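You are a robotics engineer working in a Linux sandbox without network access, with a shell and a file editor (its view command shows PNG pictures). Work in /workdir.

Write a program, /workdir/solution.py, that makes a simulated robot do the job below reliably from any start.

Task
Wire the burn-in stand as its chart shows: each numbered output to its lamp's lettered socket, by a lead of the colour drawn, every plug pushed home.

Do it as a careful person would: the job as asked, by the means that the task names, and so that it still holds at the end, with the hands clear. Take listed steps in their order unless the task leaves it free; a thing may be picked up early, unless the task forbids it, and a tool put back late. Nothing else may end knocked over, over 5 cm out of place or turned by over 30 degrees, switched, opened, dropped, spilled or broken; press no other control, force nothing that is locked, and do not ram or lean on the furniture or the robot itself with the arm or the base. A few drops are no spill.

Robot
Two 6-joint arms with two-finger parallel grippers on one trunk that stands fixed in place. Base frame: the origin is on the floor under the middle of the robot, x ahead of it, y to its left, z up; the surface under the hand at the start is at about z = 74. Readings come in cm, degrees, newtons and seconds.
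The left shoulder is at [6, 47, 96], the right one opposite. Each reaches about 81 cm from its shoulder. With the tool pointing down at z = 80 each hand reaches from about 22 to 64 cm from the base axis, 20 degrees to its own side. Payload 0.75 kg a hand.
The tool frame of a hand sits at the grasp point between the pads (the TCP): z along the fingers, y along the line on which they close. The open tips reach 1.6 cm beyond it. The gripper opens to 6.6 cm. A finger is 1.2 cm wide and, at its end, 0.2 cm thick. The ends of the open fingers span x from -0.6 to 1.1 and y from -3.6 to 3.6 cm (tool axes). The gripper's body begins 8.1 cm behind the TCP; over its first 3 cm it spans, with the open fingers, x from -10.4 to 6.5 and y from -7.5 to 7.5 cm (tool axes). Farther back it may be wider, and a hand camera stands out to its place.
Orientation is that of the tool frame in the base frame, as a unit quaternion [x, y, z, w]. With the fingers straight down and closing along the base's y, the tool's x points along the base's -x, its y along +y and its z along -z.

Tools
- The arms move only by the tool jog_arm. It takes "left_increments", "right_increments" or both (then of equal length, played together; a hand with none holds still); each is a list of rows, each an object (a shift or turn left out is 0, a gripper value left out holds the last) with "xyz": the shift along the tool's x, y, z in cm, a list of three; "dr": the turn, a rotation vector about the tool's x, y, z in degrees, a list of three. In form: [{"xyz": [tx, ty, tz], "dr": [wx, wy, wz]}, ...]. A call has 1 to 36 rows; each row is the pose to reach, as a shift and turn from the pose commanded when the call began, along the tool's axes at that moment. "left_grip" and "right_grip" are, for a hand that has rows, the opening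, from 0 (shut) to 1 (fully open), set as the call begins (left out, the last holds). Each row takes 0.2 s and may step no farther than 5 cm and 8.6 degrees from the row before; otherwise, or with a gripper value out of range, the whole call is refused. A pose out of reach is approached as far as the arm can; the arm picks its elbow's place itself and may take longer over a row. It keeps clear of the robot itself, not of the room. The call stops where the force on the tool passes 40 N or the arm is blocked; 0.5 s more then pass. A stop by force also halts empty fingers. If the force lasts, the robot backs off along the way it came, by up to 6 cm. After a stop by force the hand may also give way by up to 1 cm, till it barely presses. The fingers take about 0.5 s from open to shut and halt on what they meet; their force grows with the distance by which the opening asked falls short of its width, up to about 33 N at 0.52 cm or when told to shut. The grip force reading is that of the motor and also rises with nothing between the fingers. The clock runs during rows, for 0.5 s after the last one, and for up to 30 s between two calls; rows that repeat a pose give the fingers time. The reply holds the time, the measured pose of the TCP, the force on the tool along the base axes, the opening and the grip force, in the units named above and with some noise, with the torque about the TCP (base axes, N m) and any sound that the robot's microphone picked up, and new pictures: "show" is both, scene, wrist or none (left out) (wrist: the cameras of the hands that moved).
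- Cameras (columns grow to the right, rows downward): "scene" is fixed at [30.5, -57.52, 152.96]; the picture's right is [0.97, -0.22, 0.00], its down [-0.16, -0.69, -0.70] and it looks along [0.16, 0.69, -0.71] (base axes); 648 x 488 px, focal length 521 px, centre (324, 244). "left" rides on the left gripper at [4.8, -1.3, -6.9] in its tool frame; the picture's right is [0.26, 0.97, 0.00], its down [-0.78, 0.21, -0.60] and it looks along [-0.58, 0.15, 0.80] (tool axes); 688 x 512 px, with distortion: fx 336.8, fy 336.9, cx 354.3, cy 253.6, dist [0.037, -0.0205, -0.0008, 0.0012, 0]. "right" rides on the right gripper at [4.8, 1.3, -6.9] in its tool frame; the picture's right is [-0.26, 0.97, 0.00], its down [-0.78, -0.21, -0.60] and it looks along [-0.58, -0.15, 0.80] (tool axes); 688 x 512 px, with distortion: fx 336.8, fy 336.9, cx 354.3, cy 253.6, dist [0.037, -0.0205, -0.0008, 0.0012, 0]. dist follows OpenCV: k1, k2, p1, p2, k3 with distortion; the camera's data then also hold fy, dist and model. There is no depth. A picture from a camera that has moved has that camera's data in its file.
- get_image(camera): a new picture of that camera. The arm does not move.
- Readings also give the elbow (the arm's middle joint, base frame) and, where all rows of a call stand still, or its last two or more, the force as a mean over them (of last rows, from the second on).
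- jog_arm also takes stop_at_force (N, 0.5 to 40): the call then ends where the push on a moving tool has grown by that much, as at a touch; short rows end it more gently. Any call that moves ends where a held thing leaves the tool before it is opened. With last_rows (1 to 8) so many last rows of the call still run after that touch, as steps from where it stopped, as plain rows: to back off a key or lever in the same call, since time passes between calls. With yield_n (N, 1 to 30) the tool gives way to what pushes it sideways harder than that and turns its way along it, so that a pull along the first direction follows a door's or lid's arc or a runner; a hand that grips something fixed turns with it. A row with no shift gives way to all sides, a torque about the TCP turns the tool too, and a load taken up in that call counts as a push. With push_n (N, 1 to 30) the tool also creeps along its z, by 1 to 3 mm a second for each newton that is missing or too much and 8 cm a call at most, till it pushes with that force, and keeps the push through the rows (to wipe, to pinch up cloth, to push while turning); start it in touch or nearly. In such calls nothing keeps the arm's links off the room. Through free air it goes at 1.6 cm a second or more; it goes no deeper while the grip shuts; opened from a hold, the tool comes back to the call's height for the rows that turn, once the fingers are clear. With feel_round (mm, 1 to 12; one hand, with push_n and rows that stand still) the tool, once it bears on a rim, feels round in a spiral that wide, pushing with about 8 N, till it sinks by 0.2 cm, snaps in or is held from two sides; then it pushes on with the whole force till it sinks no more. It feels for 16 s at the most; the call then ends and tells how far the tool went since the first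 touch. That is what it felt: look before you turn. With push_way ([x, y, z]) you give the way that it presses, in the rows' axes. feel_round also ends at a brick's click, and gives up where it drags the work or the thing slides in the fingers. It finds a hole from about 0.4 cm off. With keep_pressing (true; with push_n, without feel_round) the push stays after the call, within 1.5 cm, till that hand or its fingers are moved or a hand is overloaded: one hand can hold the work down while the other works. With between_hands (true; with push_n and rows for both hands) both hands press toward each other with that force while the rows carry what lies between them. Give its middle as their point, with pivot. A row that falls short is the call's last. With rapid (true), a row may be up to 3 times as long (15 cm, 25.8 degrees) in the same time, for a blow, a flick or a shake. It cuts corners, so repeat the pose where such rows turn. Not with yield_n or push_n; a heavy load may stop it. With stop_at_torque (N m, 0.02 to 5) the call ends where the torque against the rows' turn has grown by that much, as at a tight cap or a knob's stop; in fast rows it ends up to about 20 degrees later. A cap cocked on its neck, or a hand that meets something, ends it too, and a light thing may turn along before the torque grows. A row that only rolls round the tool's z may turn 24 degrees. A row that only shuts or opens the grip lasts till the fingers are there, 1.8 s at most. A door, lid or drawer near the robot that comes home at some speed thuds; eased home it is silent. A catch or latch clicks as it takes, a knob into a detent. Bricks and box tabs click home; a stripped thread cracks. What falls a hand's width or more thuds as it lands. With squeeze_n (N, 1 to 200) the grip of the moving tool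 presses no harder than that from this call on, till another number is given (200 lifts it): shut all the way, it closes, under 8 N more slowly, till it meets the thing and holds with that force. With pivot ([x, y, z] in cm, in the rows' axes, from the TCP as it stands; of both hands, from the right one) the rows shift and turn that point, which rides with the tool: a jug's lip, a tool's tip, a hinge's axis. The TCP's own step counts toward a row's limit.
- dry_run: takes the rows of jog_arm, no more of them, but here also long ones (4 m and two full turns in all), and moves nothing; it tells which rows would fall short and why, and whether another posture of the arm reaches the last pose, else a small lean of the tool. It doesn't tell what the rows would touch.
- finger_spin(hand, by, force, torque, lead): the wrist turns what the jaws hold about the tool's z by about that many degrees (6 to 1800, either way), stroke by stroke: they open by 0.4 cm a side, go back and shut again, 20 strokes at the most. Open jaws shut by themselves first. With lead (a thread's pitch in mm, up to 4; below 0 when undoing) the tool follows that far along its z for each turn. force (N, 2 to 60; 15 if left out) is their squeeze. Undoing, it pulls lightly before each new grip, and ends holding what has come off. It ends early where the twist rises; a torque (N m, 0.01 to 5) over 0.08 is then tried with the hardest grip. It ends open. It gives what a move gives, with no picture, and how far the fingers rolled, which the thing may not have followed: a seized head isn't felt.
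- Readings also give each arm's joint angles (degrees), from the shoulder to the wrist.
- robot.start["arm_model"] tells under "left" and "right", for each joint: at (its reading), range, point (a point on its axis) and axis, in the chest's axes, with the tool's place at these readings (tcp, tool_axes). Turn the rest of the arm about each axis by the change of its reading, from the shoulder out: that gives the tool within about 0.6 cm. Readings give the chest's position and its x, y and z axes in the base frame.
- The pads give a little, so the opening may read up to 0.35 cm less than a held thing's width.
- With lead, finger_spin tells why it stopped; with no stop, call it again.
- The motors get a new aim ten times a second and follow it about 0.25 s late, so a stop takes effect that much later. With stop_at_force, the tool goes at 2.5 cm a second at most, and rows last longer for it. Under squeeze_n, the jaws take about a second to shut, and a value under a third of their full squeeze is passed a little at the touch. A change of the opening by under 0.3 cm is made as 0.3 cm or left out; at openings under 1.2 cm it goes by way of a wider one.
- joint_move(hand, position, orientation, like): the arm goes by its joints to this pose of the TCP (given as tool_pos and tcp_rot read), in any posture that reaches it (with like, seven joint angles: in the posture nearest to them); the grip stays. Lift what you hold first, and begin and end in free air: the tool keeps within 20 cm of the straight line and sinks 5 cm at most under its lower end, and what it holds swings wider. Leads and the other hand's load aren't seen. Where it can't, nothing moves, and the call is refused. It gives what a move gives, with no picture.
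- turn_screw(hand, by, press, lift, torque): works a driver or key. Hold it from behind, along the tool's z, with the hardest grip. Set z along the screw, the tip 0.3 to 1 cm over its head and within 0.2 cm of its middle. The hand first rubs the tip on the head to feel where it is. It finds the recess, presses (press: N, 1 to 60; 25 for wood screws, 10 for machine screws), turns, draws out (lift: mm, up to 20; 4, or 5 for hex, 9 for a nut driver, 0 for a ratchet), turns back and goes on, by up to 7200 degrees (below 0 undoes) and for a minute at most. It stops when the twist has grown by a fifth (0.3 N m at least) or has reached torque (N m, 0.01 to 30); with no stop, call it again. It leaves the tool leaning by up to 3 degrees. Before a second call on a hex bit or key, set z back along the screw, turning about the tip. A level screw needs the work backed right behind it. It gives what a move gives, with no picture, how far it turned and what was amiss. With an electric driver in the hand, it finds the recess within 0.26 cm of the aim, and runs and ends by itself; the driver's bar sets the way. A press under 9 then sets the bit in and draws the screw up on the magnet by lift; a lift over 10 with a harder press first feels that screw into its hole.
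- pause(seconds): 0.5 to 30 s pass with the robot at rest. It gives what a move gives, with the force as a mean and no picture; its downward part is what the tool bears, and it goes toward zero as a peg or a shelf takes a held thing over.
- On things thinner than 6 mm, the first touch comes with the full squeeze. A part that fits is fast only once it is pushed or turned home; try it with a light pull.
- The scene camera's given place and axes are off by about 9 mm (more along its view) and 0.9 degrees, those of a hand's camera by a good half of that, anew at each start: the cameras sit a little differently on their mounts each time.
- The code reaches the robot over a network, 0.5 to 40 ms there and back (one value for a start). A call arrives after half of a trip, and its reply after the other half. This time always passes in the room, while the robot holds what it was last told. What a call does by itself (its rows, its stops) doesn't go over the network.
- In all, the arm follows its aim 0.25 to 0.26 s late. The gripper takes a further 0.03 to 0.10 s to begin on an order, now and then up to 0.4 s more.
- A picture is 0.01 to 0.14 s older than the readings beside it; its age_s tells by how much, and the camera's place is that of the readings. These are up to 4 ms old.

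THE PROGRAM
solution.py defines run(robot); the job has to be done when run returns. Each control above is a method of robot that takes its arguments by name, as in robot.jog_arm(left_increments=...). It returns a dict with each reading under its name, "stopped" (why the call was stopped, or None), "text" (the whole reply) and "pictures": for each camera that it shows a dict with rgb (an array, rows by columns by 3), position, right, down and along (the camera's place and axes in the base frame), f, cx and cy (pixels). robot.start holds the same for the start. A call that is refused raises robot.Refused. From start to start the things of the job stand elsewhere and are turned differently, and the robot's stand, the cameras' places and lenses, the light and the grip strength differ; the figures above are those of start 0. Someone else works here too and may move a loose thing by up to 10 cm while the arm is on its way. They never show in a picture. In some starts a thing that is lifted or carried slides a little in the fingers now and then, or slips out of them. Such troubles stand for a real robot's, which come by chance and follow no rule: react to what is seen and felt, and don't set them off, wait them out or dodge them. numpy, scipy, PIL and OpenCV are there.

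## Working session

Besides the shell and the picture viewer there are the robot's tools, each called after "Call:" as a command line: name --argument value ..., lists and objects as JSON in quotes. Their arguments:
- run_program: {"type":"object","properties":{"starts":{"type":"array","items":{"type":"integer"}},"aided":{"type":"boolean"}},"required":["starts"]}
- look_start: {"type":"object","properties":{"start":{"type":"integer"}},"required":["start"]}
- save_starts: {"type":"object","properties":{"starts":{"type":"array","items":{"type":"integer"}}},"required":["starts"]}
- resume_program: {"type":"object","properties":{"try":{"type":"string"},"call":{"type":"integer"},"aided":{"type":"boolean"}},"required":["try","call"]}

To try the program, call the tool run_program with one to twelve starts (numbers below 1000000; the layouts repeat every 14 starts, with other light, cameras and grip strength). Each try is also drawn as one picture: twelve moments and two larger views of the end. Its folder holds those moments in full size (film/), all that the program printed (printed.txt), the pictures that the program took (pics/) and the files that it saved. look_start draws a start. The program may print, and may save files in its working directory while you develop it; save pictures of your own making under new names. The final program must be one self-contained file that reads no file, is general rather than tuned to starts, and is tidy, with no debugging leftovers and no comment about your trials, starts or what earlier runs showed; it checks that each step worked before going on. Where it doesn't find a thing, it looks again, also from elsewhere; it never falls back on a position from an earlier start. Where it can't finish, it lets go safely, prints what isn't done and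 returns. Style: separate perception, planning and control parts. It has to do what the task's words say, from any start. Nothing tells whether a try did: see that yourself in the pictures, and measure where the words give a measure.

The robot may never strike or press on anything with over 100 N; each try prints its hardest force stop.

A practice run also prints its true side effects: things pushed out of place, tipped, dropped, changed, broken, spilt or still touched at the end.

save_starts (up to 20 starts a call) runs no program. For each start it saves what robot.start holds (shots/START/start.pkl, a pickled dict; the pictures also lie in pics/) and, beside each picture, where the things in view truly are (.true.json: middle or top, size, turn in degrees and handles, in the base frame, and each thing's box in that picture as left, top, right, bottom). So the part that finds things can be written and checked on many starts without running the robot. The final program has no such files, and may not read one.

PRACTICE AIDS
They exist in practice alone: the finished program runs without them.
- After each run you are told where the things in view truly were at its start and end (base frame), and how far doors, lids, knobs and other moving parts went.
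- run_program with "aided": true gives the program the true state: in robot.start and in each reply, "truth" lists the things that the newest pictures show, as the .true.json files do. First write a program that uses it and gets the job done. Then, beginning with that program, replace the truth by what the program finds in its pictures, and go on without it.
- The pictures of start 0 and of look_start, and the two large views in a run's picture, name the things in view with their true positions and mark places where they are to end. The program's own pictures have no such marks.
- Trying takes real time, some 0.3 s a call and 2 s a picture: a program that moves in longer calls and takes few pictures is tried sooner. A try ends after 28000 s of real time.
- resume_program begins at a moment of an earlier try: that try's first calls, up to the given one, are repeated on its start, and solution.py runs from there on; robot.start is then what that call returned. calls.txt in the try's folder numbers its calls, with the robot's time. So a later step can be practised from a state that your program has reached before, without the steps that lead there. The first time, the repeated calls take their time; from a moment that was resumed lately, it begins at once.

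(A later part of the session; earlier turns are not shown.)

```bash
cd /workdir; cat src/a_geom.py src/e_arm.py src/dev.py
```

```text
"""Wires the burn-in stand as its chart shows.

Units are cm, degrees and newtons; poses are 4 x 4 matrices in the base frame.
The file has five parts: geometry, perception, planning, control and the job.
"""
import itertools
from collections import Counter
from contextlib import suppress
from copy import copy
from functools import cached_property

import cv2
import numpy as np
from scipy import ndimage
from scipy.optimize import least_squares, linear_sum_assignment
from scipy.spatial.transform import Rotation

SIDES = {"left": 1, "right": -1}

# The stand, in its own frame: x into the sockets, y to the left, z up, origin amid the outputs.
COLUMNS = 8
COLUMN_PITCH = 9.0
ROW_STEP = np.array([6.0, 0.0, 5.8])
OUTPUT_HEIGHT = 3.0
SOCKET_BORE = 0.7
STAND_HALF_WIDTH = 38.5
FACE_ABOVE_SOCKET = 3.2
# Steps of the stand's side profile: from this x on, it is this high.
STAND_PROFILE = ((0.0, 2.8), (6.0, 9.0), (9.8, 17.0), (20.0, 45.0))

# The chart: a point amid its lower part, its backward tilt, and where its lines start, bend and end.
CHART_ORIGIN = np.array([21.3, 0.0, 22.0])
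CHART_TILT = 20.0
CHART_PITCH = 6.72
CHART_HEIGHTS = (2.4, 3.5, 10.7, 11.9)

# A plug, in its own frame: origin amid the square body, x toward the pin, z up.
COLOURS = ("red", "yellow")
BODY_HALF = np.array([1.3, 0.65, 0.65])
BODY_BEVEL = 0.2
PIN_TIP = 2.3
BOOT_END = -2.3
CORD_LENGTH = 29.6
CORD_RADIUS = 0.22

# Corners of a finger's end in the tool frame, y counted from the inner face.
FINGER_CORNERS = np.array([[0.92, -0.03, 1.6], [-0.13, -0.03, 1.6]])
FINGER_EDGE = np.array([[-0.13, 0, 1.6], [-3.3, 0, -5]])
FULL_OPENING = 6.6
# What the opening reads on a plug that is gripped by its faces, and by its edges.
GRIPPED_WIDTH = 1.19
EDGEWISE_WIDTH = 1.66
# Outermost points of the rest of the hand, mirrored in y: finger roots, camera, rail and bracket.
HAND_POINTS = np.array([(x, side * y, z) for side in (-1, 1) for x, y, z in (
    (-3.3, 3, -5), (3, 3, -5), (5.7, 2.4, -7), (6.6, 2.4, -8.1), (-4, 7.5, -8.1), (3, 7.5, -8.1), (-11, 3, -9.5), (-12, 3, -11.8))])


# ---------------------------------------------------------------- geometry

def unit(v):
    v = np.asarray(v, float)
    return v / np.linalg.norm(v, axis=-1, keepdims=True)


def turn(rotvec):
    """Rotation matrix of a rotation vector in degrees."""
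    return cv2.Rodrigues(np.radians(np.asarray(rotvec, float)))[0]


def rotvec(matrix):
    return Rotation.from_matrix(matrix[:3, :3]).as_rotvec(degrees=True)


def pose(rotation=np.eye(3), position=(0, 0, 0)):
    frame = np.eye(4)
    frame[:3, :3], frame[:3, 3] = rotation, position
    return frame


def inverse(frame):
    return pose(frame[:3, :3].T, -frame[:3, :3].T @ frame[:3, 3])


def apply(frame, points):
    return np.asarray(points, float) @ frame[:3, :3].T + frame[:3, 3]


def shifted(frame, shift):
    return pose(frame[:3, :3], frame[:3, 3] + shift)


def lifted(tool, height):
    """A tool's pose, raised in the plane between its fingers."""
    return shifted(tool, height * (np.array([0, 0, 1]) - tool[2, 1] * tool[:3, 1]))


def difference(target, frame):
    """Shift and turn (base axes) that take frame to target."""
    return np.r_[target[:3, 3] - frame[:3, 3], rotvec(target[:3, :3] @ frame[:3, :3].T)]


def moved(frame, step):
    return pose(turn(step[3:]) @ frame[:3, :3], frame[:3, 3] + step[:3])


def orthonormal(matrix):
    u, _, vt = np.linalg.svd(matrix)
    return u @ vt


def wrap(angle):
    return (angle + 180.0) % 360.0 - 180.0


def heading_of(direction):
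    return np.degrees(np.arctan2(direction[1], direction[0]))


def hand_rotation(heading, lean):
    """Fingers down, then leaned forward by lean and turned to the heading."""
    return turn([0, 0, heading]) @ turn([0, -lean, 0]) @ np.diag([-1.0, 1.0, -1.0])


def plug_rotation(heading, pitch=0.0):
    return turn([0, 0, heading]) @ turn([0, -pitch, 0])


def socket_point(row, column):
    """Mouth of a socket in the stand's frame; row 0 holds the outputs, row 1 the lamps' sockets."""
    return row * ROW_STEP + np.array([0.0, ((COLUMNS - 1) / 2 - column) * COLUMN_PITCH, 0.0])


def table_height(stand):
    return stand[2, 3] - OUTPUT_HEIGHT


class Chain:
    """Forward and inverse kinematics of one arm."""

    def __init__(self, model, chest):
        self.used = [j for j, axis in enumerate(model["axis"]) if np.any(axis)]
        self.at = np.array(model["at"], float)[self.used]
        self.limits = np.array(model["range"], float)[self.used]
        self.axes = unit(np.array(model["axis"])[self.used]) @ chest[:3, :3].T
        self.points = apply(chest, np.array(model["point"])[self.used])
        self.tool = chest @ pose(orthonormal(np.array(model["tool_axes"]).T), model["tcp"])

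    def forward(self, angles):
        """The tool's pose, and each joint's axis and a point on it."""
        rotation, shift = np.eye(3), np.zeros(3)
        axes, points = np.empty((6, 3)), np.empty((6, 3))
        for j in range(6):
            axes[j], points[j] = rotation @ self.axes[j], rotation @ self.points[j] + shift
            rotation = rotation @ turn(self.axes[j] * (angles[j] - self.at[j]))
            shift = points[j] - rotation @ self.points[j]
        return pose(rotation, shift) @ self.tool, axes, points

    def jacobian(self, angles):
        tool, axes, points = self.forward(angles)
        return tool, np.vstack([np.radians(np.cross(axes, tool[:3, 3] - points)).T, axes.T])

    def solve(self, target, seed):
        """Joint angles near seed that reach the target, or None."""
        angles = np.array(seed, float)
        for _ in range(25):
            tool, jacobian = self.jacobian(angles)
            error = difference(target, tool)
            if np.abs(error).max() < 2e-3:
                return angles
            step = np.linalg.solve(jacobian.T @ jacobian + 1e-6 * np.eye(6), jacobian.T @ error)
            angles += step * min(1.0, 20.0 / np.abs(step).max())
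        return None

    def posture(self, target):
        """The posture that reaches the target with the elbow up and the wrist bent forward, or None."""
        wrist = apply(target @ inverse(self.tool), self.points[4])
        if np.linalg.norm(wrist - self.points[1]) > np.linalg.norm(np.diff(self.points[[1, 2, 4]], axis=0), axis=1).sum():
            return None
        for bend in (60, -40):
            angles = self.solve(target, [heading_of(wrist - self.points[0]) * self.axes[0, 2], 20, 80, 0, bend, 0])
            if angles is not None and wrap(angles[4]) < 0:
                angles = self.solve(target, angles * [1, 1, 1, 1, -1, 1] + [0, 0, 0, 180, 0, 180])
            if angles is not None and self.margin(wrap(angles)) > 7:
                return wrap(angles)
        return None

    def margin(self, angles):
        """Degrees left to the nearest joint limit."""
        return min((angles - self.limits[:, 0]).min(), (self.limits[:, 1] - angles).min())


class Camera:
    """One picture with its lens and its pose (x right, y down, z along)."""

    def __init__(self, picture):
        self.rgb = np.asarray(picture["rgb"])
        self.matrix = np.array([[picture["f"], 0, picture["cx"]],
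                                [0, picture.get("fy", picture["f"]), picture["cy"]], [0, 0, 1.0]])
        self.distortion = np.array(picture.get("dist", np.zeros(5)), float)
        axes = np.column_stack([picture["right"], picture["down"], picture["along"]])
        self.read_pose = pose(orthonormal(axes), picture["position"])
        self.pose = self.read_pose

    def pixels(self, local):
        """Pixels of points in the camera's frame; points out of the lens's field give NaN."""
        depth = np.where(local[..., 2] > 0.5, local[..., 2], np.nan)
        x, y = local[..., 0] / depth, local[..., 1] / depth
        k1, k2, p1, p2, k3 = self.distortion
        r2 = x * x + y * y
        gain = np.where(r2 < 2.4, 1 + r2 * (k1 + r2 * (k2 + r2 * k3)), np.nan)
        u = x * gain + 2 * p1 * x * y + p2 * (r2 + 2 * x * x)
        v = y * gain + p1 * (r2 + 2 * y * y) + 2 * p2 * x * y
        return np.stack([u * self.matrix[0, 0] + self.matrix[0, 2],
                         v * self.matrix[1, 1] + self.matrix[1, 2]], -1)

    def project(self, points):
        return self.pixels(apply(inverse(self.pose), points))

    def local_rays(self, pixels):
        flat = cv2.undistortPoints(np.array(pixels, float).reshape(-1, 1, 2), self.matrix, self.distortion)
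        return np.column_stack([flat[:, 0], np.ones(len(flat))])

    def rays(self, pixels):
        return self.local_rays(pixels) @ self.pose[:3, :3].T

    def sample(self, image, points, outside=0):
        """Values of an image of this camera at a grid of points in space."""
        at = np.nan_to_num(self.project(points), nan=-9.0).astype(np.float32)
        return cv2.remap(image, at[..., 0], at[..., 1], cv2.INTER_LINEAR, borderValue=outside)


# ---------------------------------------------------------------- control

class Setback(Exception):
    """A step did not work out; the job looks again and goes on from what it sees."""


class Arm:
    """One arm, commanded by true poses: it makes up for joint offsets, friction and give."""

    # How far the command of a joint is ahead of its reading as it turns backward and forward.
    USUAL_LEADS = np.array([[-0.3, -1.6, -0.85, -0.4, -0.2, -0.3], [0.3, -0.4, 0.05, 0.3, 0.2, 0.3]])
    LEAD_RANGE = np.array([0.3, 0.8, 0.5, 0.6, 0.4, 0.5])
    # Newton metres for each degree that a joint gives.
    STIFFNESS = np.array([1.6, 4.6, 4.0, 1.3, 3.0, 1.0])
    MOST_SHOULDER_TORQUE = 10.0

    def __init__(self, robot, side, calibration):
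        self.robot, self.side, self.calibration = robot, side, calibration
        chest = pose(position=np.round(robot.start["chest position"], 1))
        self.chain = Chain(robot.start["arm_model"][side], chest)
        self.leads = self.USUAL_LEADS.copy()
        self.take(robot.start)
        self.command = self.read_angles.copy()
        self.in_step = False

    def take(self, reply):
        """Reads the arm's state, refining the coarse joint readings by the finer pose reading."""
        self.reply = reply
        coarse = np.array(reply[self.side + "_joint angles"], float)[self.chain.used]
        tool, jacobian = self.chain.jacobian(coarse)
        weights = np.r_[[1 / 0.01] * 3, [1 / 0.05] * 3]
        system = np.vstack([jacobian * weights[:, None], np.eye(6) / 0.04])
        error = np.r_[difference(read_tool(reply, self.side), tool) * weights, np.zeros(6)]
        self.read_angles = coarse + np.linalg.lstsq(system, error, rcond=None)[0]

    @property
    def angles(self):
        return self.read_angles + self.calibration.offsets(self.side)

    @property
    def tool(self):
        return self.tool_at(self.angles)

    @property
    def lead(self):
        return self.command - self.read_angles

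    @property
    def opening(self):
        return self.reply[self.side + "_width"]

    @property
    def force(self):
        return np.array(self.reply.get(self.side + "_mean force", self.reply[self.side + "_wrist_force"]), float)

    @property
    def heard(self):
        return str(self.reply.get("heard") or "")

    def tool_at(self, angles):
        return self.chain.forward(angles)[0] @ self.calibration.finger_shift(self.side)

    def solve(self, tool, seed):
        return self.chain.solve(tool @ inverse(self.calibration.finger_shift(self.side)), seed)

    def reach(self, tool, seed):
        angles = self.solve(tool, seed)
        if angles is None:
            raise Setback("a pose is out of reach")
        return angles

    def posture(self, tool):
        return self.chain.posture(tool @ inverse(self.calibration.finger_shift(self.side)))

    def jump(self, posture):
        """Goes to a posture by the joints. The goal is absolute, so the robot's command is known afterwards."""
        command = posture - self.calibration.offsets(self.side) + self.USUAL_LEADS.mean(0)
        tool, like = self.chain.forward(command)[0], np.zeros(7)
        like[self.chain.used] = command
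        try:
            self.take(self.robot.joint_move(hand=self.side, position=tool[:3, 3].tolist(), like=like.tolist(),
                                            orientation=Rotation.from_matrix(tool[:3, :3]).as_quat().tolist()))
        except self.robot.Refused as refusal:
            raise Setback(f"a move was refused: {refusal}") from refusal
        self.command, self.in_step = command, True
        self.check()

    def send(self, commands, opening=None, **options):
        """Plays joint commands, given as the motors read them, as the rows of one call."""
        origin = inverse(self.chain.forward(self.command)[0])
        steps = [origin @ self.chain.forward(command)[0] for command in commands]
        options[self.side + "_increments"] = [{"xyz": step[:3, 3].tolist(), "dr": rotvec(step).tolist()} for step in steps]
        if opening is not None:
            options[self.side + "_grip"] = float(np.clip(opening / FULL_OPENING, 0, 1))
        try:
            self.take(self.robot.jog_arm(**options))
        except self.robot.Refused as refusal:
            raise Setback(f"a move was refused: {refusal}") from refusal
        self.command = np.array(commands[-1])
        self.check()

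    def check(self):
        """Raises a setback if the arm is not following its command."""
        if self.reply["stopped"] or "out of reach" in self.reply["text"] or np.abs(self.lead).max() > 12:
            self.command, self.in_step = self.read_angles.copy(), False
            raise Setback("the arm was stopped on its way")

    def play(self, commands, hold=1, **options):
        """Sends commands in calls and rows of lawful length."""
        rows, previous = [], self.command
        for command in list(commands) + [commands[-1]] * hold:
            step = difference(self.chain.forward(command)[0], self.chain.forward(previous)[0])
            count = int(max(np.linalg.norm(step[:3]) / 4.2, np.linalg.norm(step[3:]) / 7.5, np.abs(command - previous).max() / 10)) + 1
            rows += [previous + (command - previous) * (n + 1) / count for n in range(count)]
            previous = command
        for first in range(0, len(rows), 36):
            last = first + 36 >= len(rows)
            self.send(rows[first:first + 36], **{name: value for name, value in options.items() if last or name != "show"})

    def follow(self, path, free=True, **options):
        """Goes through postures, leading each joint in the way that it turns. A free move teaches the leads."""
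        joints, offsets = np.arange(6), self.calibration.offsets(self.side)
        commands, previous, way = [], self.angles, np.zeros(6)
        for angles in path:
            turning = np.abs(angles - previous) > 0.04
            way, previous = np.where(turning, np.sign(angles - previous), way), np.where(turning, angles, previous)
            rest = np.clip(self.lead, *self.leads)
            commands.append(angles - offsets + np.where(way == 0, rest, self.leads[(way > 0).astype(int), joints]))
        self.play(commands, **options)
        if free:
            for joint in np.flatnonzero(way):
                self.leads[int(way[joint] > 0), joint] = self.lead[joint]
            self.leads = np.sort(np.clip(self.leads, self.USUAL_LEADS - self.LEAD_RANGE, self.USUAL_LEADS + self.LEAD_RANGE), 0)

    def move(self, *targets, pace=2.5, **options):
        """Takes the tool straight from pose to pose, easing in at the end."""
        start, path = self.tool, [self.angles]
        for target in targets:
            step = difference(target, start)
            count = int(np.ceil(max(np.linalg.norm(step[:3]) / pace, np.linalg.norm(step[3:]) / (3 * pace), 1)))
            easing = [0.35, 0.1, 0] if target is targets[-1] else [0]
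            for share in np.r_[np.arange(1, count), count - np.array(easing)] / count:
                path.append(self.reach(moved(start, step * share), path[-1]))
            start = target
        self.follow(path[1:], **options)

    def swing(self, goal, **options):
        """Goes to a posture through free air: the wrist's joints turn evenly while the fingertips go straight."""
        if not self.in_step or self.angles[4] < 3:
            upright = self.posture(pose(hand_rotation(0, 5), self.tool[:3, 3]))
            self.jump(goal if upright is None else upright)
        start, origin = self.angles, self.tool[:3, 3]
        shift = self.tool_at(goal)[:3, 3] - origin
        count = int(max(np.linalg.norm(shift) / 3.5, np.abs(goal - start).max() / 8)) + 1
        path = []
        for share in np.r_[np.arange(1, count), count - np.array([0.35, 0.1])] / count:
            angles = start + share * (goal - start)
            for _ in range(4):
                tool, jacobian = self.chain.jacobian(angles)
                miss, lever = origin + share * shift - tool[:3, 3], jacobian[:3, :3]
                angles[:3] += np.linalg.solve(lever.T @ lever + 0.003 * np.eye(3), lever.T @ miss)
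                angles[2] = max(angles[2], 20)
            path.append(angles)
        self.follow(path + [goal], **options)

    def press(self, tool, force, lead, rows=4, **options):
        """Aims at a pose and bears on it with a force, by bending each joint as far as that force needs.

        What would bend the soft first joint too far is made up for by a force sideways.
        """
        goal = self.reach(tool, self.angles)
        levers = np.degrees(self.chain.jacobian(goal)[1][:3]).T / 100
        torque = levers @ force
        torque += levers[:, 1] / levers[0, 1] * (np.clip(torque[0], -self.MOST_SHOULDER_TORQUE, self.MOST_SHOULDER_TORQUE) - torque[0])
        command = goal - self.calibration.offsets(self.side) + lead + torque / self.STIFFNESS
        self.play([self.command + (command - self.command) * (n + 1) / rows for n in range(rows)], hold=2, **options)

    def nudge(self, tool):
        """Adds to the command what the tool still lacks of a pose, as against a steady pull."""
        self.play([self.command + self.reach(tool, self.angles) - self.angles])

    def relax(self):
        """Takes the command back to where the tool is, so that it presses on nothing."""
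        self.press(self.tool, np.zeros(3), self.leads.mean(0), rows=2)

    def stay(self, rows=1, **options):
        self.send([self.command] * rows, **options)

    def view(self):
        """The newest picture of this hand's camera."""
        view = HandView(self.reply, self.side, self.chain)
        self.calibration.aim(view)
        return view


import pickle, time
np.set_printoptions(precision=2,suppress=True,linewidth=200)
KEPT=[]
def note(*a):
    with open('notes.txt','a') as f: print(*a,file=f)
def keep(name,value):
    import copy; KEPT.append((name,copy.deepcopy(value)))
class Rec:
    """records all calls"""
    def __init__(s, robot):
        s._r=robot; s.start=robot.start; s.Refused=robot.Refused; s.log=[('start',{},s.strip(robot.start))]
    def strip(s,r):
        r=dict(r); r['pictures']={k:{a:b for a,b in p.items() if a!='rgb'} for k,p in r.get('pictures',{}).items()}; return r
    def __getattr__(s, name):
        f=getattr(s._r,name)
        def call(**kw):
            r=f(**kw); s.log.append((name,kw,s.strip(r)))
            if r.get('stopped'): note('   STOPPED',len(s.log)-1,r['stopped'][:150])
            if 'out of reach' in r.get('text',''): note('   REACH',len(s.log)-1,[l for l in r['text'].split('\n') if 'out of reach' in l])
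            if r.get('heard') and r['heard']!='snap': note('   HEARD',len(s.log)-1,r['heard'])
            return r
        return call
    def save(s):
        note('  -- t',s.log[-1][2]['time'],len(s.log),'cpu',time.process_time())
        pickle.dump(s.log,open('log.pkl','wb')); pickle.dump(KEPT,open('kept.pkl','wb'))
```

```bash
cd /workdir; diff old/src_014/d_plan.py src/d_plan.py; diff old/src_014/f_job.py src/f_job.py | cut -c1-220; cat an24.py an52.py an35.py mktest.py t2.py lib.py
```

```text
6a7,8
> # A lead hangs free from a plug that is held this high, with its far plug so far behind the held one.
> HANGING_HEIGHT, HANGING_SETBACK = 37.0, 6.0
178c180,183
<     """A way to take a plug somewhere: the arm, its grip and hold, and the plug's last poses."""
---
>     """A way to take a plug somewhere: the arm, its grip and hold, and the plug's last poses.
> 
>     With a landing, the whole lead is lifted and its far plug is set down on that spot first.
>     """
182c187
<         self.cost, self.socket, self.roll, self.posture = cost, socket, roll, None
---
>         self.cost, self.socket, self.roll, self.posture, self.landing = cost, socket, roll, None, None
196c201,204
<         height = table_height(self.stand) + CARRY_HEIGHT
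---
>         height, top = table_height(self.stand) + np.array([CARRY_HEIGHT, HANGING_HEIGHT])
>         if self.landing is not None:
>             hanging = pose(end[:3, :3], self.landing + HANGING_SETBACK * end[:3, 0])
>             return [at_height(start, top), at_height(hanging, top), at_height(end, height)] + self.way
267a276,281
> def curl_cost(plug, heading, socket, far_socket):
>     """What it costs if turning a plug to this heading, and on to its socket, winds a curl into its cord."""
>     needed = 180 * np.sign(socket[1] - far_socket[1]) - winding(plug) - plug.mate.heading
>     return 4.0 * (abs(needed - wrap(heading - plug.heading)) > 180)
> 
> 
276c290
<         for heading in (0, -30, 30):
---
>         for heading in (0, -30, 30, -75, 75):
282c296
< def plan_relocation(arms, stand, balls, plug, costs, socket, tried):
---
> def plan_relocation(arms, stand, balls, plug, costs, socket, far_socket, tried):
292c306,307
<         if np.abs(difference(place, frame) / [3, 3, 3, 25, 25, 25]).max() < 1:
---
>         curl = curl_cost(plug, heading_of(place[:3, 0]), socket, far_socket)
>         if np.abs(difference(place, frame) / [3, 3, 3, 25, 25, 25]).max() < 1 or (best is not None and best[0] < place_cost + curl + 0.6):
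299c314
<         cost = place_cost + 0.3 * transfer.cost + sum(6 if way is None else 0.5 * way.cost for way in onward)
---
>         cost = place_cost + curl + 0.3 * transfer.cost + sum(6 if way is None else 0.5 * way.cost for way in onward)
301c316
<             best = cost, dearer(transfer, costs[grip] + drag_cost(balls, stand, plug, place))
---
>             best = cost, dearer(transfer, costs[grip] + curl + drag_cost(balls, stand, plug, place))
304a320,335
> def hoisted(transfer, balls, far_socket):
>     """Gives a transfer a landing in the clear, on the side of the far plug's socket; what lies on the lead slides off as it is lifted."""
>     stand, end = transfer.stand, transfer.way[-1][:3, 3]
>     options = []
>     for before, aside in itertools.product((11, 14, 17), (-16, -13, -10, 10, 13, 16)):
>         spot = np.array([stand[0, 3] - before, end[1] + aside, table_height(stand)])
>         crowd = crowding(balls, pose(position=spot), [-3, -3.5, -1], [3, 3.5, CARRY_HEIGHT])
>         options.append((min(0.3 * crowd, 3 + 0.05 * crowd), 0.1 * abs(spot[1] - seated_pose(stand, far_socket)[1, 3]), spot))
>     for crowd, _, spot in sorted(options, key=lambda option: option[0] + option[1]):
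>         transfer.landing = spot
>         if route_cost(transfer.arm, stand, transfer.route())[0] < np.inf:
>             return dearer(transfer, 0.5 * crowd)
>     transfer.landing = None
>     return dearer(transfer, 6)
> 
> 
375a407
>     cost -= 4.0 * (lead.trapped or lead.mate.trapped)
377c409
<         if other is not lead and not (other.trapped or other.mate.trapped):
---
>         if other is not lead:
384c416
<     """Either plug of a loose lead may go first, to the socket on its own side, but not across its mate; with the costs."""
---
>     """Either plug of a loose lead may go first, to the socket on its side of the cord's bend, but not across its mate; with the costs."""
386c418
<     plugs = sorted((lead, lead.mate), key=lambda plug: -plug.centre[1])
---
>     plugs = sorted((lead, lead.mate), key=lambda plug: winding(plug) + plug.mate.heading - plug.heading)
418c450
<     tried, detours = history.tried_spots, history.detours[line]
---
>     tried, detours, far_socket = history.tried_spots, history.detours[line], line_sockets(line)[1 - socket[0]]
421a454
>     move = dearer(move, lying * curl_cost(plug, 0, socket, far_socket))
425c458
<         move = cheaper(move, dearer(plan_relocation(arms, stand, balls, plug, costs, socket, tried), 3 + detours))
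---
>         move = cheaper(move, dearer(plan_relocation(arms, stand, balls, plug, costs, socket, far_socket, tried), 3 + detours))
427a461,462
>     if move is not None and plug.mate.socket is None and plug.covered + plug.mate.covered:
>         move = hoisted(move, balls, far_socket)
13a14,15
> # The fingers are asked for this opening on a cord, so that they hold it lightly.
> CORD_PINCH = 0.22
98c100,103
<         found = find_plugs(views, [x - 35, y - 56, table], [x + 6, y + 56], seated)
---
>         box = [x - 35, y - 56, table], [x + 6, y + 56]
>         found = find_plugs(views, *box, seated)
>         if len(seated) + sum(plug.quality > FAINT for plug in found) < sum(counts):
>             found = find_more_plugs(views, *box, seated, found)
290c295
<         arm.stay(4, opening=0)
---
>         arm.stay(4, opening=CORD_PINCH)
292c297
<         if not 0.1 < arm.opening < 2 * CORD_RADIUS + 0.1:
---
>         if not CORD_PINCH + 0.05 < arm.opening < 2 * CORD_RADIUS + 0.1:
322c327
<         note("MOVE", line, COLOURS[plug.colour][0], plug.centre, round(plug.heading), "->", move.socket or (type(move).__name__, move.frame[:3, 3], move.way[-1][:3, 3], round(heading_of(move.way[-1][:3, 0]))), move.arm
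---
>         note("MOVE", line, COLOURS[plug.colour][0], plug.centre, round(plug.heading), "->", move.socket or (type(move).__name__, move.frame[:3, 3], move.way[-1][:3, 3], round(heading_of(move.way[-1][:3, 0]))), move.arm
exec(open('an14.py').read().split("if __name__")[0])
ims=[]
_note=note
def note(*a):
    if a[0]!='survey': _note(*a)
for run,calls in eval(sys.argv[1]):
    WANT=lambda i:any(c-36<i<c for c in calls)
    J,V=mkjob(run)
    for rec in kept(run,'survey'):
        if rec[0] in calls:
            W,pl,ok,a,b=replay(J,V,rec); print(run,rec[0],ok,round(a,1),round(b,1)); ims.append(draw(J,W,pl))
            for v in W: v.__dict__.pop('maps',0)
mont(ims,'tmp/m.png',2,1.0)
exec(open('an14.py').read().split("if __name__")[0])
ims=[]
def note(*a):
    if a[0]=='survey': print(*a[2:10])
for run,calls in eval(sys.argv[1]):
    WANT=lambda i:any(c-32<i<c for c in calls)
    J,V=mkjob(run)
    for call,n,plugs in kept(run,'survey'):
        if call in calls:
            W=[v for v in V if v.call<call][-n:][:14]
            J.snapped={p[3]:next(l for l in J.chart if p[3] in line_sockets(l)) for p in plugs if p[3]}
            t=time.time(); ok=J.read_table(W,{k:0.0 for k in J.snapped}); print(run,call,ok,round(time.time()-t),[(p.centre,round(p.heading),round(float(p.quality),2)) for p in J.plugs if p.socket is None][:4])
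            pl=J.plan() if len(sys.argv)>2 else None
            ims.append(draw(J,W,pl,s=7))
            for v in W: v.__dict__.pop('maps',0)
mont(ims,'tmp/m.png',2,1.0)
# regression: the survey's result now against that of the run
exec(open('an14.py').read().split("if __name__")[0])
def note(*a): pass
rng=np.random.default_rng(int(sys.argv[2]))
for run in sorted(glob.glob(f'runs/{sys.argv[1]}_*'))[int(sys.argv[2])::2]:
    run=run.split('/')[-1]; R=kept(run,'survey')
    hard=[r for r in R if r[1]>14]; R=[hard[i] for i in rng.permutation(len(hard))[:3]]+[R[i] for i in rng.permutation(len(R))[:1]]
    WANT=lambda i:any(r[0]-36<i<r[0] for r in R)
    J,V=mkjob(run)
    for call,n,plugs in R:
        W=[v for v in V if v.call<call][-n:]
        J.snapped={p[3]:next(l for l in J.chart if p[3] in line_sockets(l)) for p in plugs if p[3]}; k=len(J.snapped)
        ok=J.read_table(W,{k:0.0 for k in J.snapped})
        f=lambda P:' '.join(f"{'ry'[c]}{F[1,3]:.0f}{'s'*(s is not None)}{'V'*int(q==0)}?{d:.0f}" for c,F,q,s,d in sorted(P,key=lambda p:-p[1][1,3]) if d>SURE)
        old=[(p[0],p[1],p[2],p[3],p[5]) for p in plugs]; new=[(p.colour,p.frame,p.quality,p.socket,p.doubt) for p in J.plugs]
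        print(run[9:],call,n,len(old),len(new),'MISW'*(k!=len(J.snapped)),'|',f(old),'|',f(new),flush=True)
        for v in W: v.__dict__.pop('maps',0)
import sys,glob,pickle
src=''.join(open(f).read() for f in sorted(glob.glob('/workdir/src/[a-z]_*.py')))+open('/workdir/src/dev.py').read()
run,call,body=sys.argv[1],int(sys.argv[2]),open(sys.argv[3]).read()
place,errors=[v for n,v in pickle.load(open(f'runs/{run}/kept.pkl','rb')) if n=='cal'][0]
log=pickle.load(open(f'runs/{run}/log.pkl','rb'))
S=[v for n,v in pickle.load(open(f'runs/{run}/kept.pkl','rb')) if n=='survey' and v[0]<=call+1]
socks=[p[3] for p in S[-1][2] if p[3]] if S else []
src+=f'''
def run(robot):
    robot=Rec(robot)
    robot.start.setdefault("arm_model",{log[0][2]["arm_model"]!r})
    J=Job(robot); J.calibration.place=np.array({place.tolist()}); J.calibration.errors={{k:np.array(v) for k,v in { {k:v.tolist() for k,v in errors.items()} }.items()}}
    keep("cal",(J.calibration.place,J.calibration.errors))
    J.chart=[(0, 2, 0), (1, 0, 1), (2, 1, 1), (3, 5, 0), (4, 3, 1), (5, 4, 0), (6, 7, 0), (7, 6, 1)]
    J.snapped={{s:next(l for l in J.chart if s in line_sockets(l)) for s in {socks}}}
    try: test(J,robot)
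    finally: robot.save()
'''+body
compile(src,'s','exec'); open('solution.py','w').write(src)
def test(J,robot):
    J.see()
    for ys,line,socket in (((7,11),(4,3,1),(0,4)),):
        plug=next(p for p in J.plugs if p.colour==1 and ys[0]<p.centre[1]<ys[1])
        move=plan_move(J.arms.values(),J.stand,J.plugs,line,plug,socket,J.history)
        print(type(move).__name__,move.socket,move.landing,move.cost,move.arm.side)
        real=J.carry
        def carry(transfer,held,**o):
            arm=transfer.arm; places=transfer.carry(arm.tool@held)
            pl=[]
            a=arm.tool@held
            for k,p in enumerate(places):
                n=4 if k in (0,2) else 1
                for s in range(1,n+1):
                    q=moved(a,difference(p,a)*s/n)
                    arm.move(q@inverse(held),pace=1.5,stop_at_force=12,free=False,show='both')
                    print(k,s,(arm.tool@held)[:3,3],arm.force)
                a=p
        J.carry=carry
        J.make(move,line,plug)
        J.see()
import sys,pickle,time,glob
for f in sorted(glob.glob('/workdir/src/[a-z]_*.py')): exec(compile(open(f).read(),f,'exec'))
from mont import mont
np.set_printoptions(precision=2,suppress=True,linewidth=190)
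def note(*a): print(*a)
def keep(*a): pass
class LazyView(HandView):
    def __init__(s,*a):
        global colour_maps
        real=colour_maps; colour_maps=lambda rgb:None
        super().__init__(*a); colour_maps=real; del s.maps
    def __getattr__(s,n):
        if n=='maps': s.maps=colour_maps(s.rgb); return s.maps
        raise AttributeError(n)
def kept(run,name): return [v for n,v in pickle.load(open(f'/workdir/runs/{run}/kept.pkl','rb')) if n==name]
WANT=None
def load(run):
    log=pickle.load(open(f'/workdir/runs/{run}/log.pkl','rb'))
    st=log[0][2]
    ch={s:Chain(st['arm_model'][s],pose(np.eye(3),[0,0,96])) for s in SIDES}
    V=[]
    files={c:iter(sorted(glob.glob(f'/workdir/runs/{run}/pics/*_{c}.png'),key=lambda f:int(f.split('/')[-1].split('_')[0]))) for c in ('left','right','scene')}
    for i,(n,kw,r) in enumerate(log):
        for c,p in r.get('pictures',{}).items():
            if 'rgb' not in p:
                p['file']=next(files[c])
                if WANT is None or WANT(i): p['rgb']=cv2.imread(p['file'])[...,::-1]
    for i,(n,kw,r) in enumerate(log):
        for s in SIDES:
            if s in r.get('pictures',{}) and n!='get_image' and 'rgb' in r['pictures'][s]:
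                v=LazyView(r,s,ch[s]); v.call=i; v.reply=r; V.append(v)
    return log,ch,V
def loadcal(run):
    log,ch,V=load(run)
    C=Calibration(); C.place,C.errors=pickle.load(open(f'/workdir/runs/{run}/cal.pkl','rb')) if run<'008' else kept(run,'cal')[0]
    for v in V: C.aim(v)
    return log,ch,V,C
def true_tool(r,s,ch,C):
    q=np.array(r[s+'_joint angles'])[ch[s].used]
    return ch[s].forward(q+C.offsets(s))[0]@C.finger_shift(s)
def truths(log):
    T={}
    for n,kw,r in log:
        for t in r.get('truth',[]):
            if 'plug' in t['name']: T[tuple(np.round(t['centre'][:2],0))]=t
    return list(T.values())
def truth_frame(t):
    F=pose(plug_rotation(t['yaw']+90),t['centre']); F[2,3]=74.65
    return F@pose(position=[0.8,0,0])
def topdown(views,z,x0=18,x1=60,y0=-55,y1=55,s=10):
    xs=np.arange(x1,x0,-1/s); ys=np.arange(y1,y0,-1/s)
    G=np.zeros((len(xs),len(ys),3)); G[...,0]=xs[:,None]; G[...,1]=ys[None]; G[...,2]=z
    acc=np.zeros(G.shape); W=np.zeros(G.shape[:2])
    for v in views:
        w=v.sample(v.maps,G)[...,3]*(1/np.linalg.norm(G-v.pose[:3,3],axis=2))**6*1e8
        acc+=v.sample(v.rgb,G)*w[...,None]; W+=w
    im=np.clip(1.3*acc/(W[...,None]+1e-9),0,255).astype(np.uint8)[...,::-1].copy()
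    px=lambda p:(int(round((y1-p[1])*s)),int(round((x1-p[0])*s)))
    return im,px,G
def surveys(run,which=None,y0=-60,y1=55,s=8):
    log,ch,V,C=loadcal(run); ims=[]
    for k,(call,n,plugs) in enumerate(kept(run,'survey')):
        if which is not None and k not in which: continue
        S=[v for v in V if v.call<call][-n:]
        im,px,G=topdown(S,75,x0=18,x1=58,y0=y0,y1=y1,s=s)
        for c,F,q,sock,cord,doubt in plugs:
            cv2.arrowedLine(im,px(F[:3,3]),px(apply(F,[3,0,0])),(255,255,255) if cord is not None else (255,0,255),1)
            if cord is not None: cv2.polylines(im,[np.array([px(p) for p in cord])],False,(255,128,0),1)
        cv2.putText(im,f'call {call}',(30,12),0,0.4,(255,255,255))
        ims.append(im)
    return ims
def pics(run,calls,out='tmp/m.png',cols=3,scale=0.66,crop=None,gain=1.4):
    log,ch,V=load(run); W=[v for v in V if v.call in calls]
    ims=[np.clip(v.rgb[::-1,::-1,::-1]*gain,0,255).astype(np.uint8) for v in W] if crop is None else [np.clip(v.rgb[crop[0]:crop[1],crop[2]:crop[3]][::-1,::-1,::-1]*gain,0,255).astype(np.uint8) for v in W]
    mont(ims,out,cols,scale,[f'{v.call} {v.side}' for v in W])
def leads(run,side):
    """per call: read angles, command angles, joint torque from wrench"""
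    log=pickle.load(open(f'/workdir/runs/{run}/log.pkl','rb'))
    class Rb: start=log[0][2]
    A=Arm(Rb,side,Calibration()); cmd=A.chain.forward(A.read_angles)[0]; out=[]; ok=True
    for i,(n,kw,r) in enumerate(log[1:],1):
        if side+'_increments' not in kw: continue
        A.take(r); row=kw[side+'_increments'][-1]
        cmd=cmd@pose(turn(row['dr']),row['xyz'])
        if r['stopped']: cmd=A.chain.forward(A.read_angles)[0]; ok=True
        elif 'push_n' in kw: ok=False
        q=A.chain.solve(cmd,A.read_angles)
        if q is None or not ok: continue
        J=A.chain.jacobian(A.read_angles)[1]
        tau=(np.degrees(J[:3])/100).T@np.array(r[side+'_wrist_force'])+J[3:].T@np.array(r[side+'_wrist_torque'])
        out.append((i,A.read_angles.copy(),q,tau,r))
    return out
def leads2(run,side):
    log=pickle.load(open(f'/workdir/runs/{run}/log.pkl','rb'))
    ch=Chain(log[0][2]['arm_model'][side],pose(np.eye(3),[0,0,96]))
    def rd(r):
        coarse=np.array(r[side+'_joint angles'],float)[ch.used]; tool,J=ch.jacobian(coarse)
        w=np.r_[[100]*3,[20]*3]
        return coarse+np.linalg.lstsq(np.vstack([J*w[:,None],np.eye(6)/0.04]),np.r_[difference(read_tool(r,side),tool)*w,np.zeros(6)],rcond=None)[0]
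    cmd=ch.forward(rd(log[0][2]))[0]; out=[]; ok=True
    for i,(n,kw,r) in enumerate(log[1:],1):
        if n=='joint_move' and kw['hand']==side:
            cmd=pose(Rotation.from_quat(kw['orientation']).as_matrix(),kw['position']); ok=True
        elif side+'_increments' in kw:
            row=kw[side+'_increments'][-1]; cmd=cmd@pose(turn(row['dr']),row['xyz'])
        else: continue
        qr=rd(r)
        if r['stopped']: cmd=ch.forward(qr)[0]; ok=True
        elif 'push_n' in kw: ok=False
        q=ch.solve(cmd,qr)
        if q is None or not ok: continue
        J=ch.jacobian(qr)[1]
        tau=(np.degrees(J[:3])/100).T@np.array(r.get(side+'_mean force',r[side+'_wrist_force']))+J[3:].T@np.array(r[side+'_wrist_torque'])
        out.append((i,qr,q,tau,r))
    return out
def scatter(series,title='',w=440,h=300,lines=False):
    im=np.full((h,w,3),255,np.uint8); X=np.concatenate([s[0] for s in series]); Y=np.concatenate([s[1] for s in series])
    x0,x1,y0,y1=X.min(),X.max()+1e-9,Y.min(),Y.max()+1e-9
    px=lambda x,y:(int(40+(x-x0)/(x1-x0)*(w-55)),int(h-25-(y-y0)/(y1-y0)*(h-45)))
    for lo,hi,ax in((x0,x1,0),(y0,y1,1)):
        st=min([m*10.0**e for e in range(-3,4) for m in(1,2,5) if m*10.0**e>=(hi-lo)/8])
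        for v in np.arange(np.ceil(lo/st),np.floor(hi/st)+1)*st:
            a,b=(px(v,y0),px(v,y1)) if ax==0 else (px(x0,v),px(x1,v))
            cv2.line(im,a,b,(150,150,150) if abs(v)<1e-9 else (225,225,225)); cv2.putText(im,'%g'%round(v,4),(a[0]-10,h-8) if ax==0 else (2,a[1]+4),0,0.35,(0,0,0))
    cols=[(255,0,0),(0,0,255),(0,150,0),(200,0,200),(0,160,200),(120,120,0),(0,0,0),(130,130,130)]
    for k,(xs,ys) in enumerate(series):
        for x,y in zip(xs,ys): cv2.circle(im,px(x,y),2,cols[k%8],-1)
        if lines: cv2.polylines(im,[np.array([px(x,y) for x,y in zip(xs,ys)])],False,cols[k%8],1)
    cv2.putText(im,title,(45,12),0,0.45,(0,0,0)); return im
```

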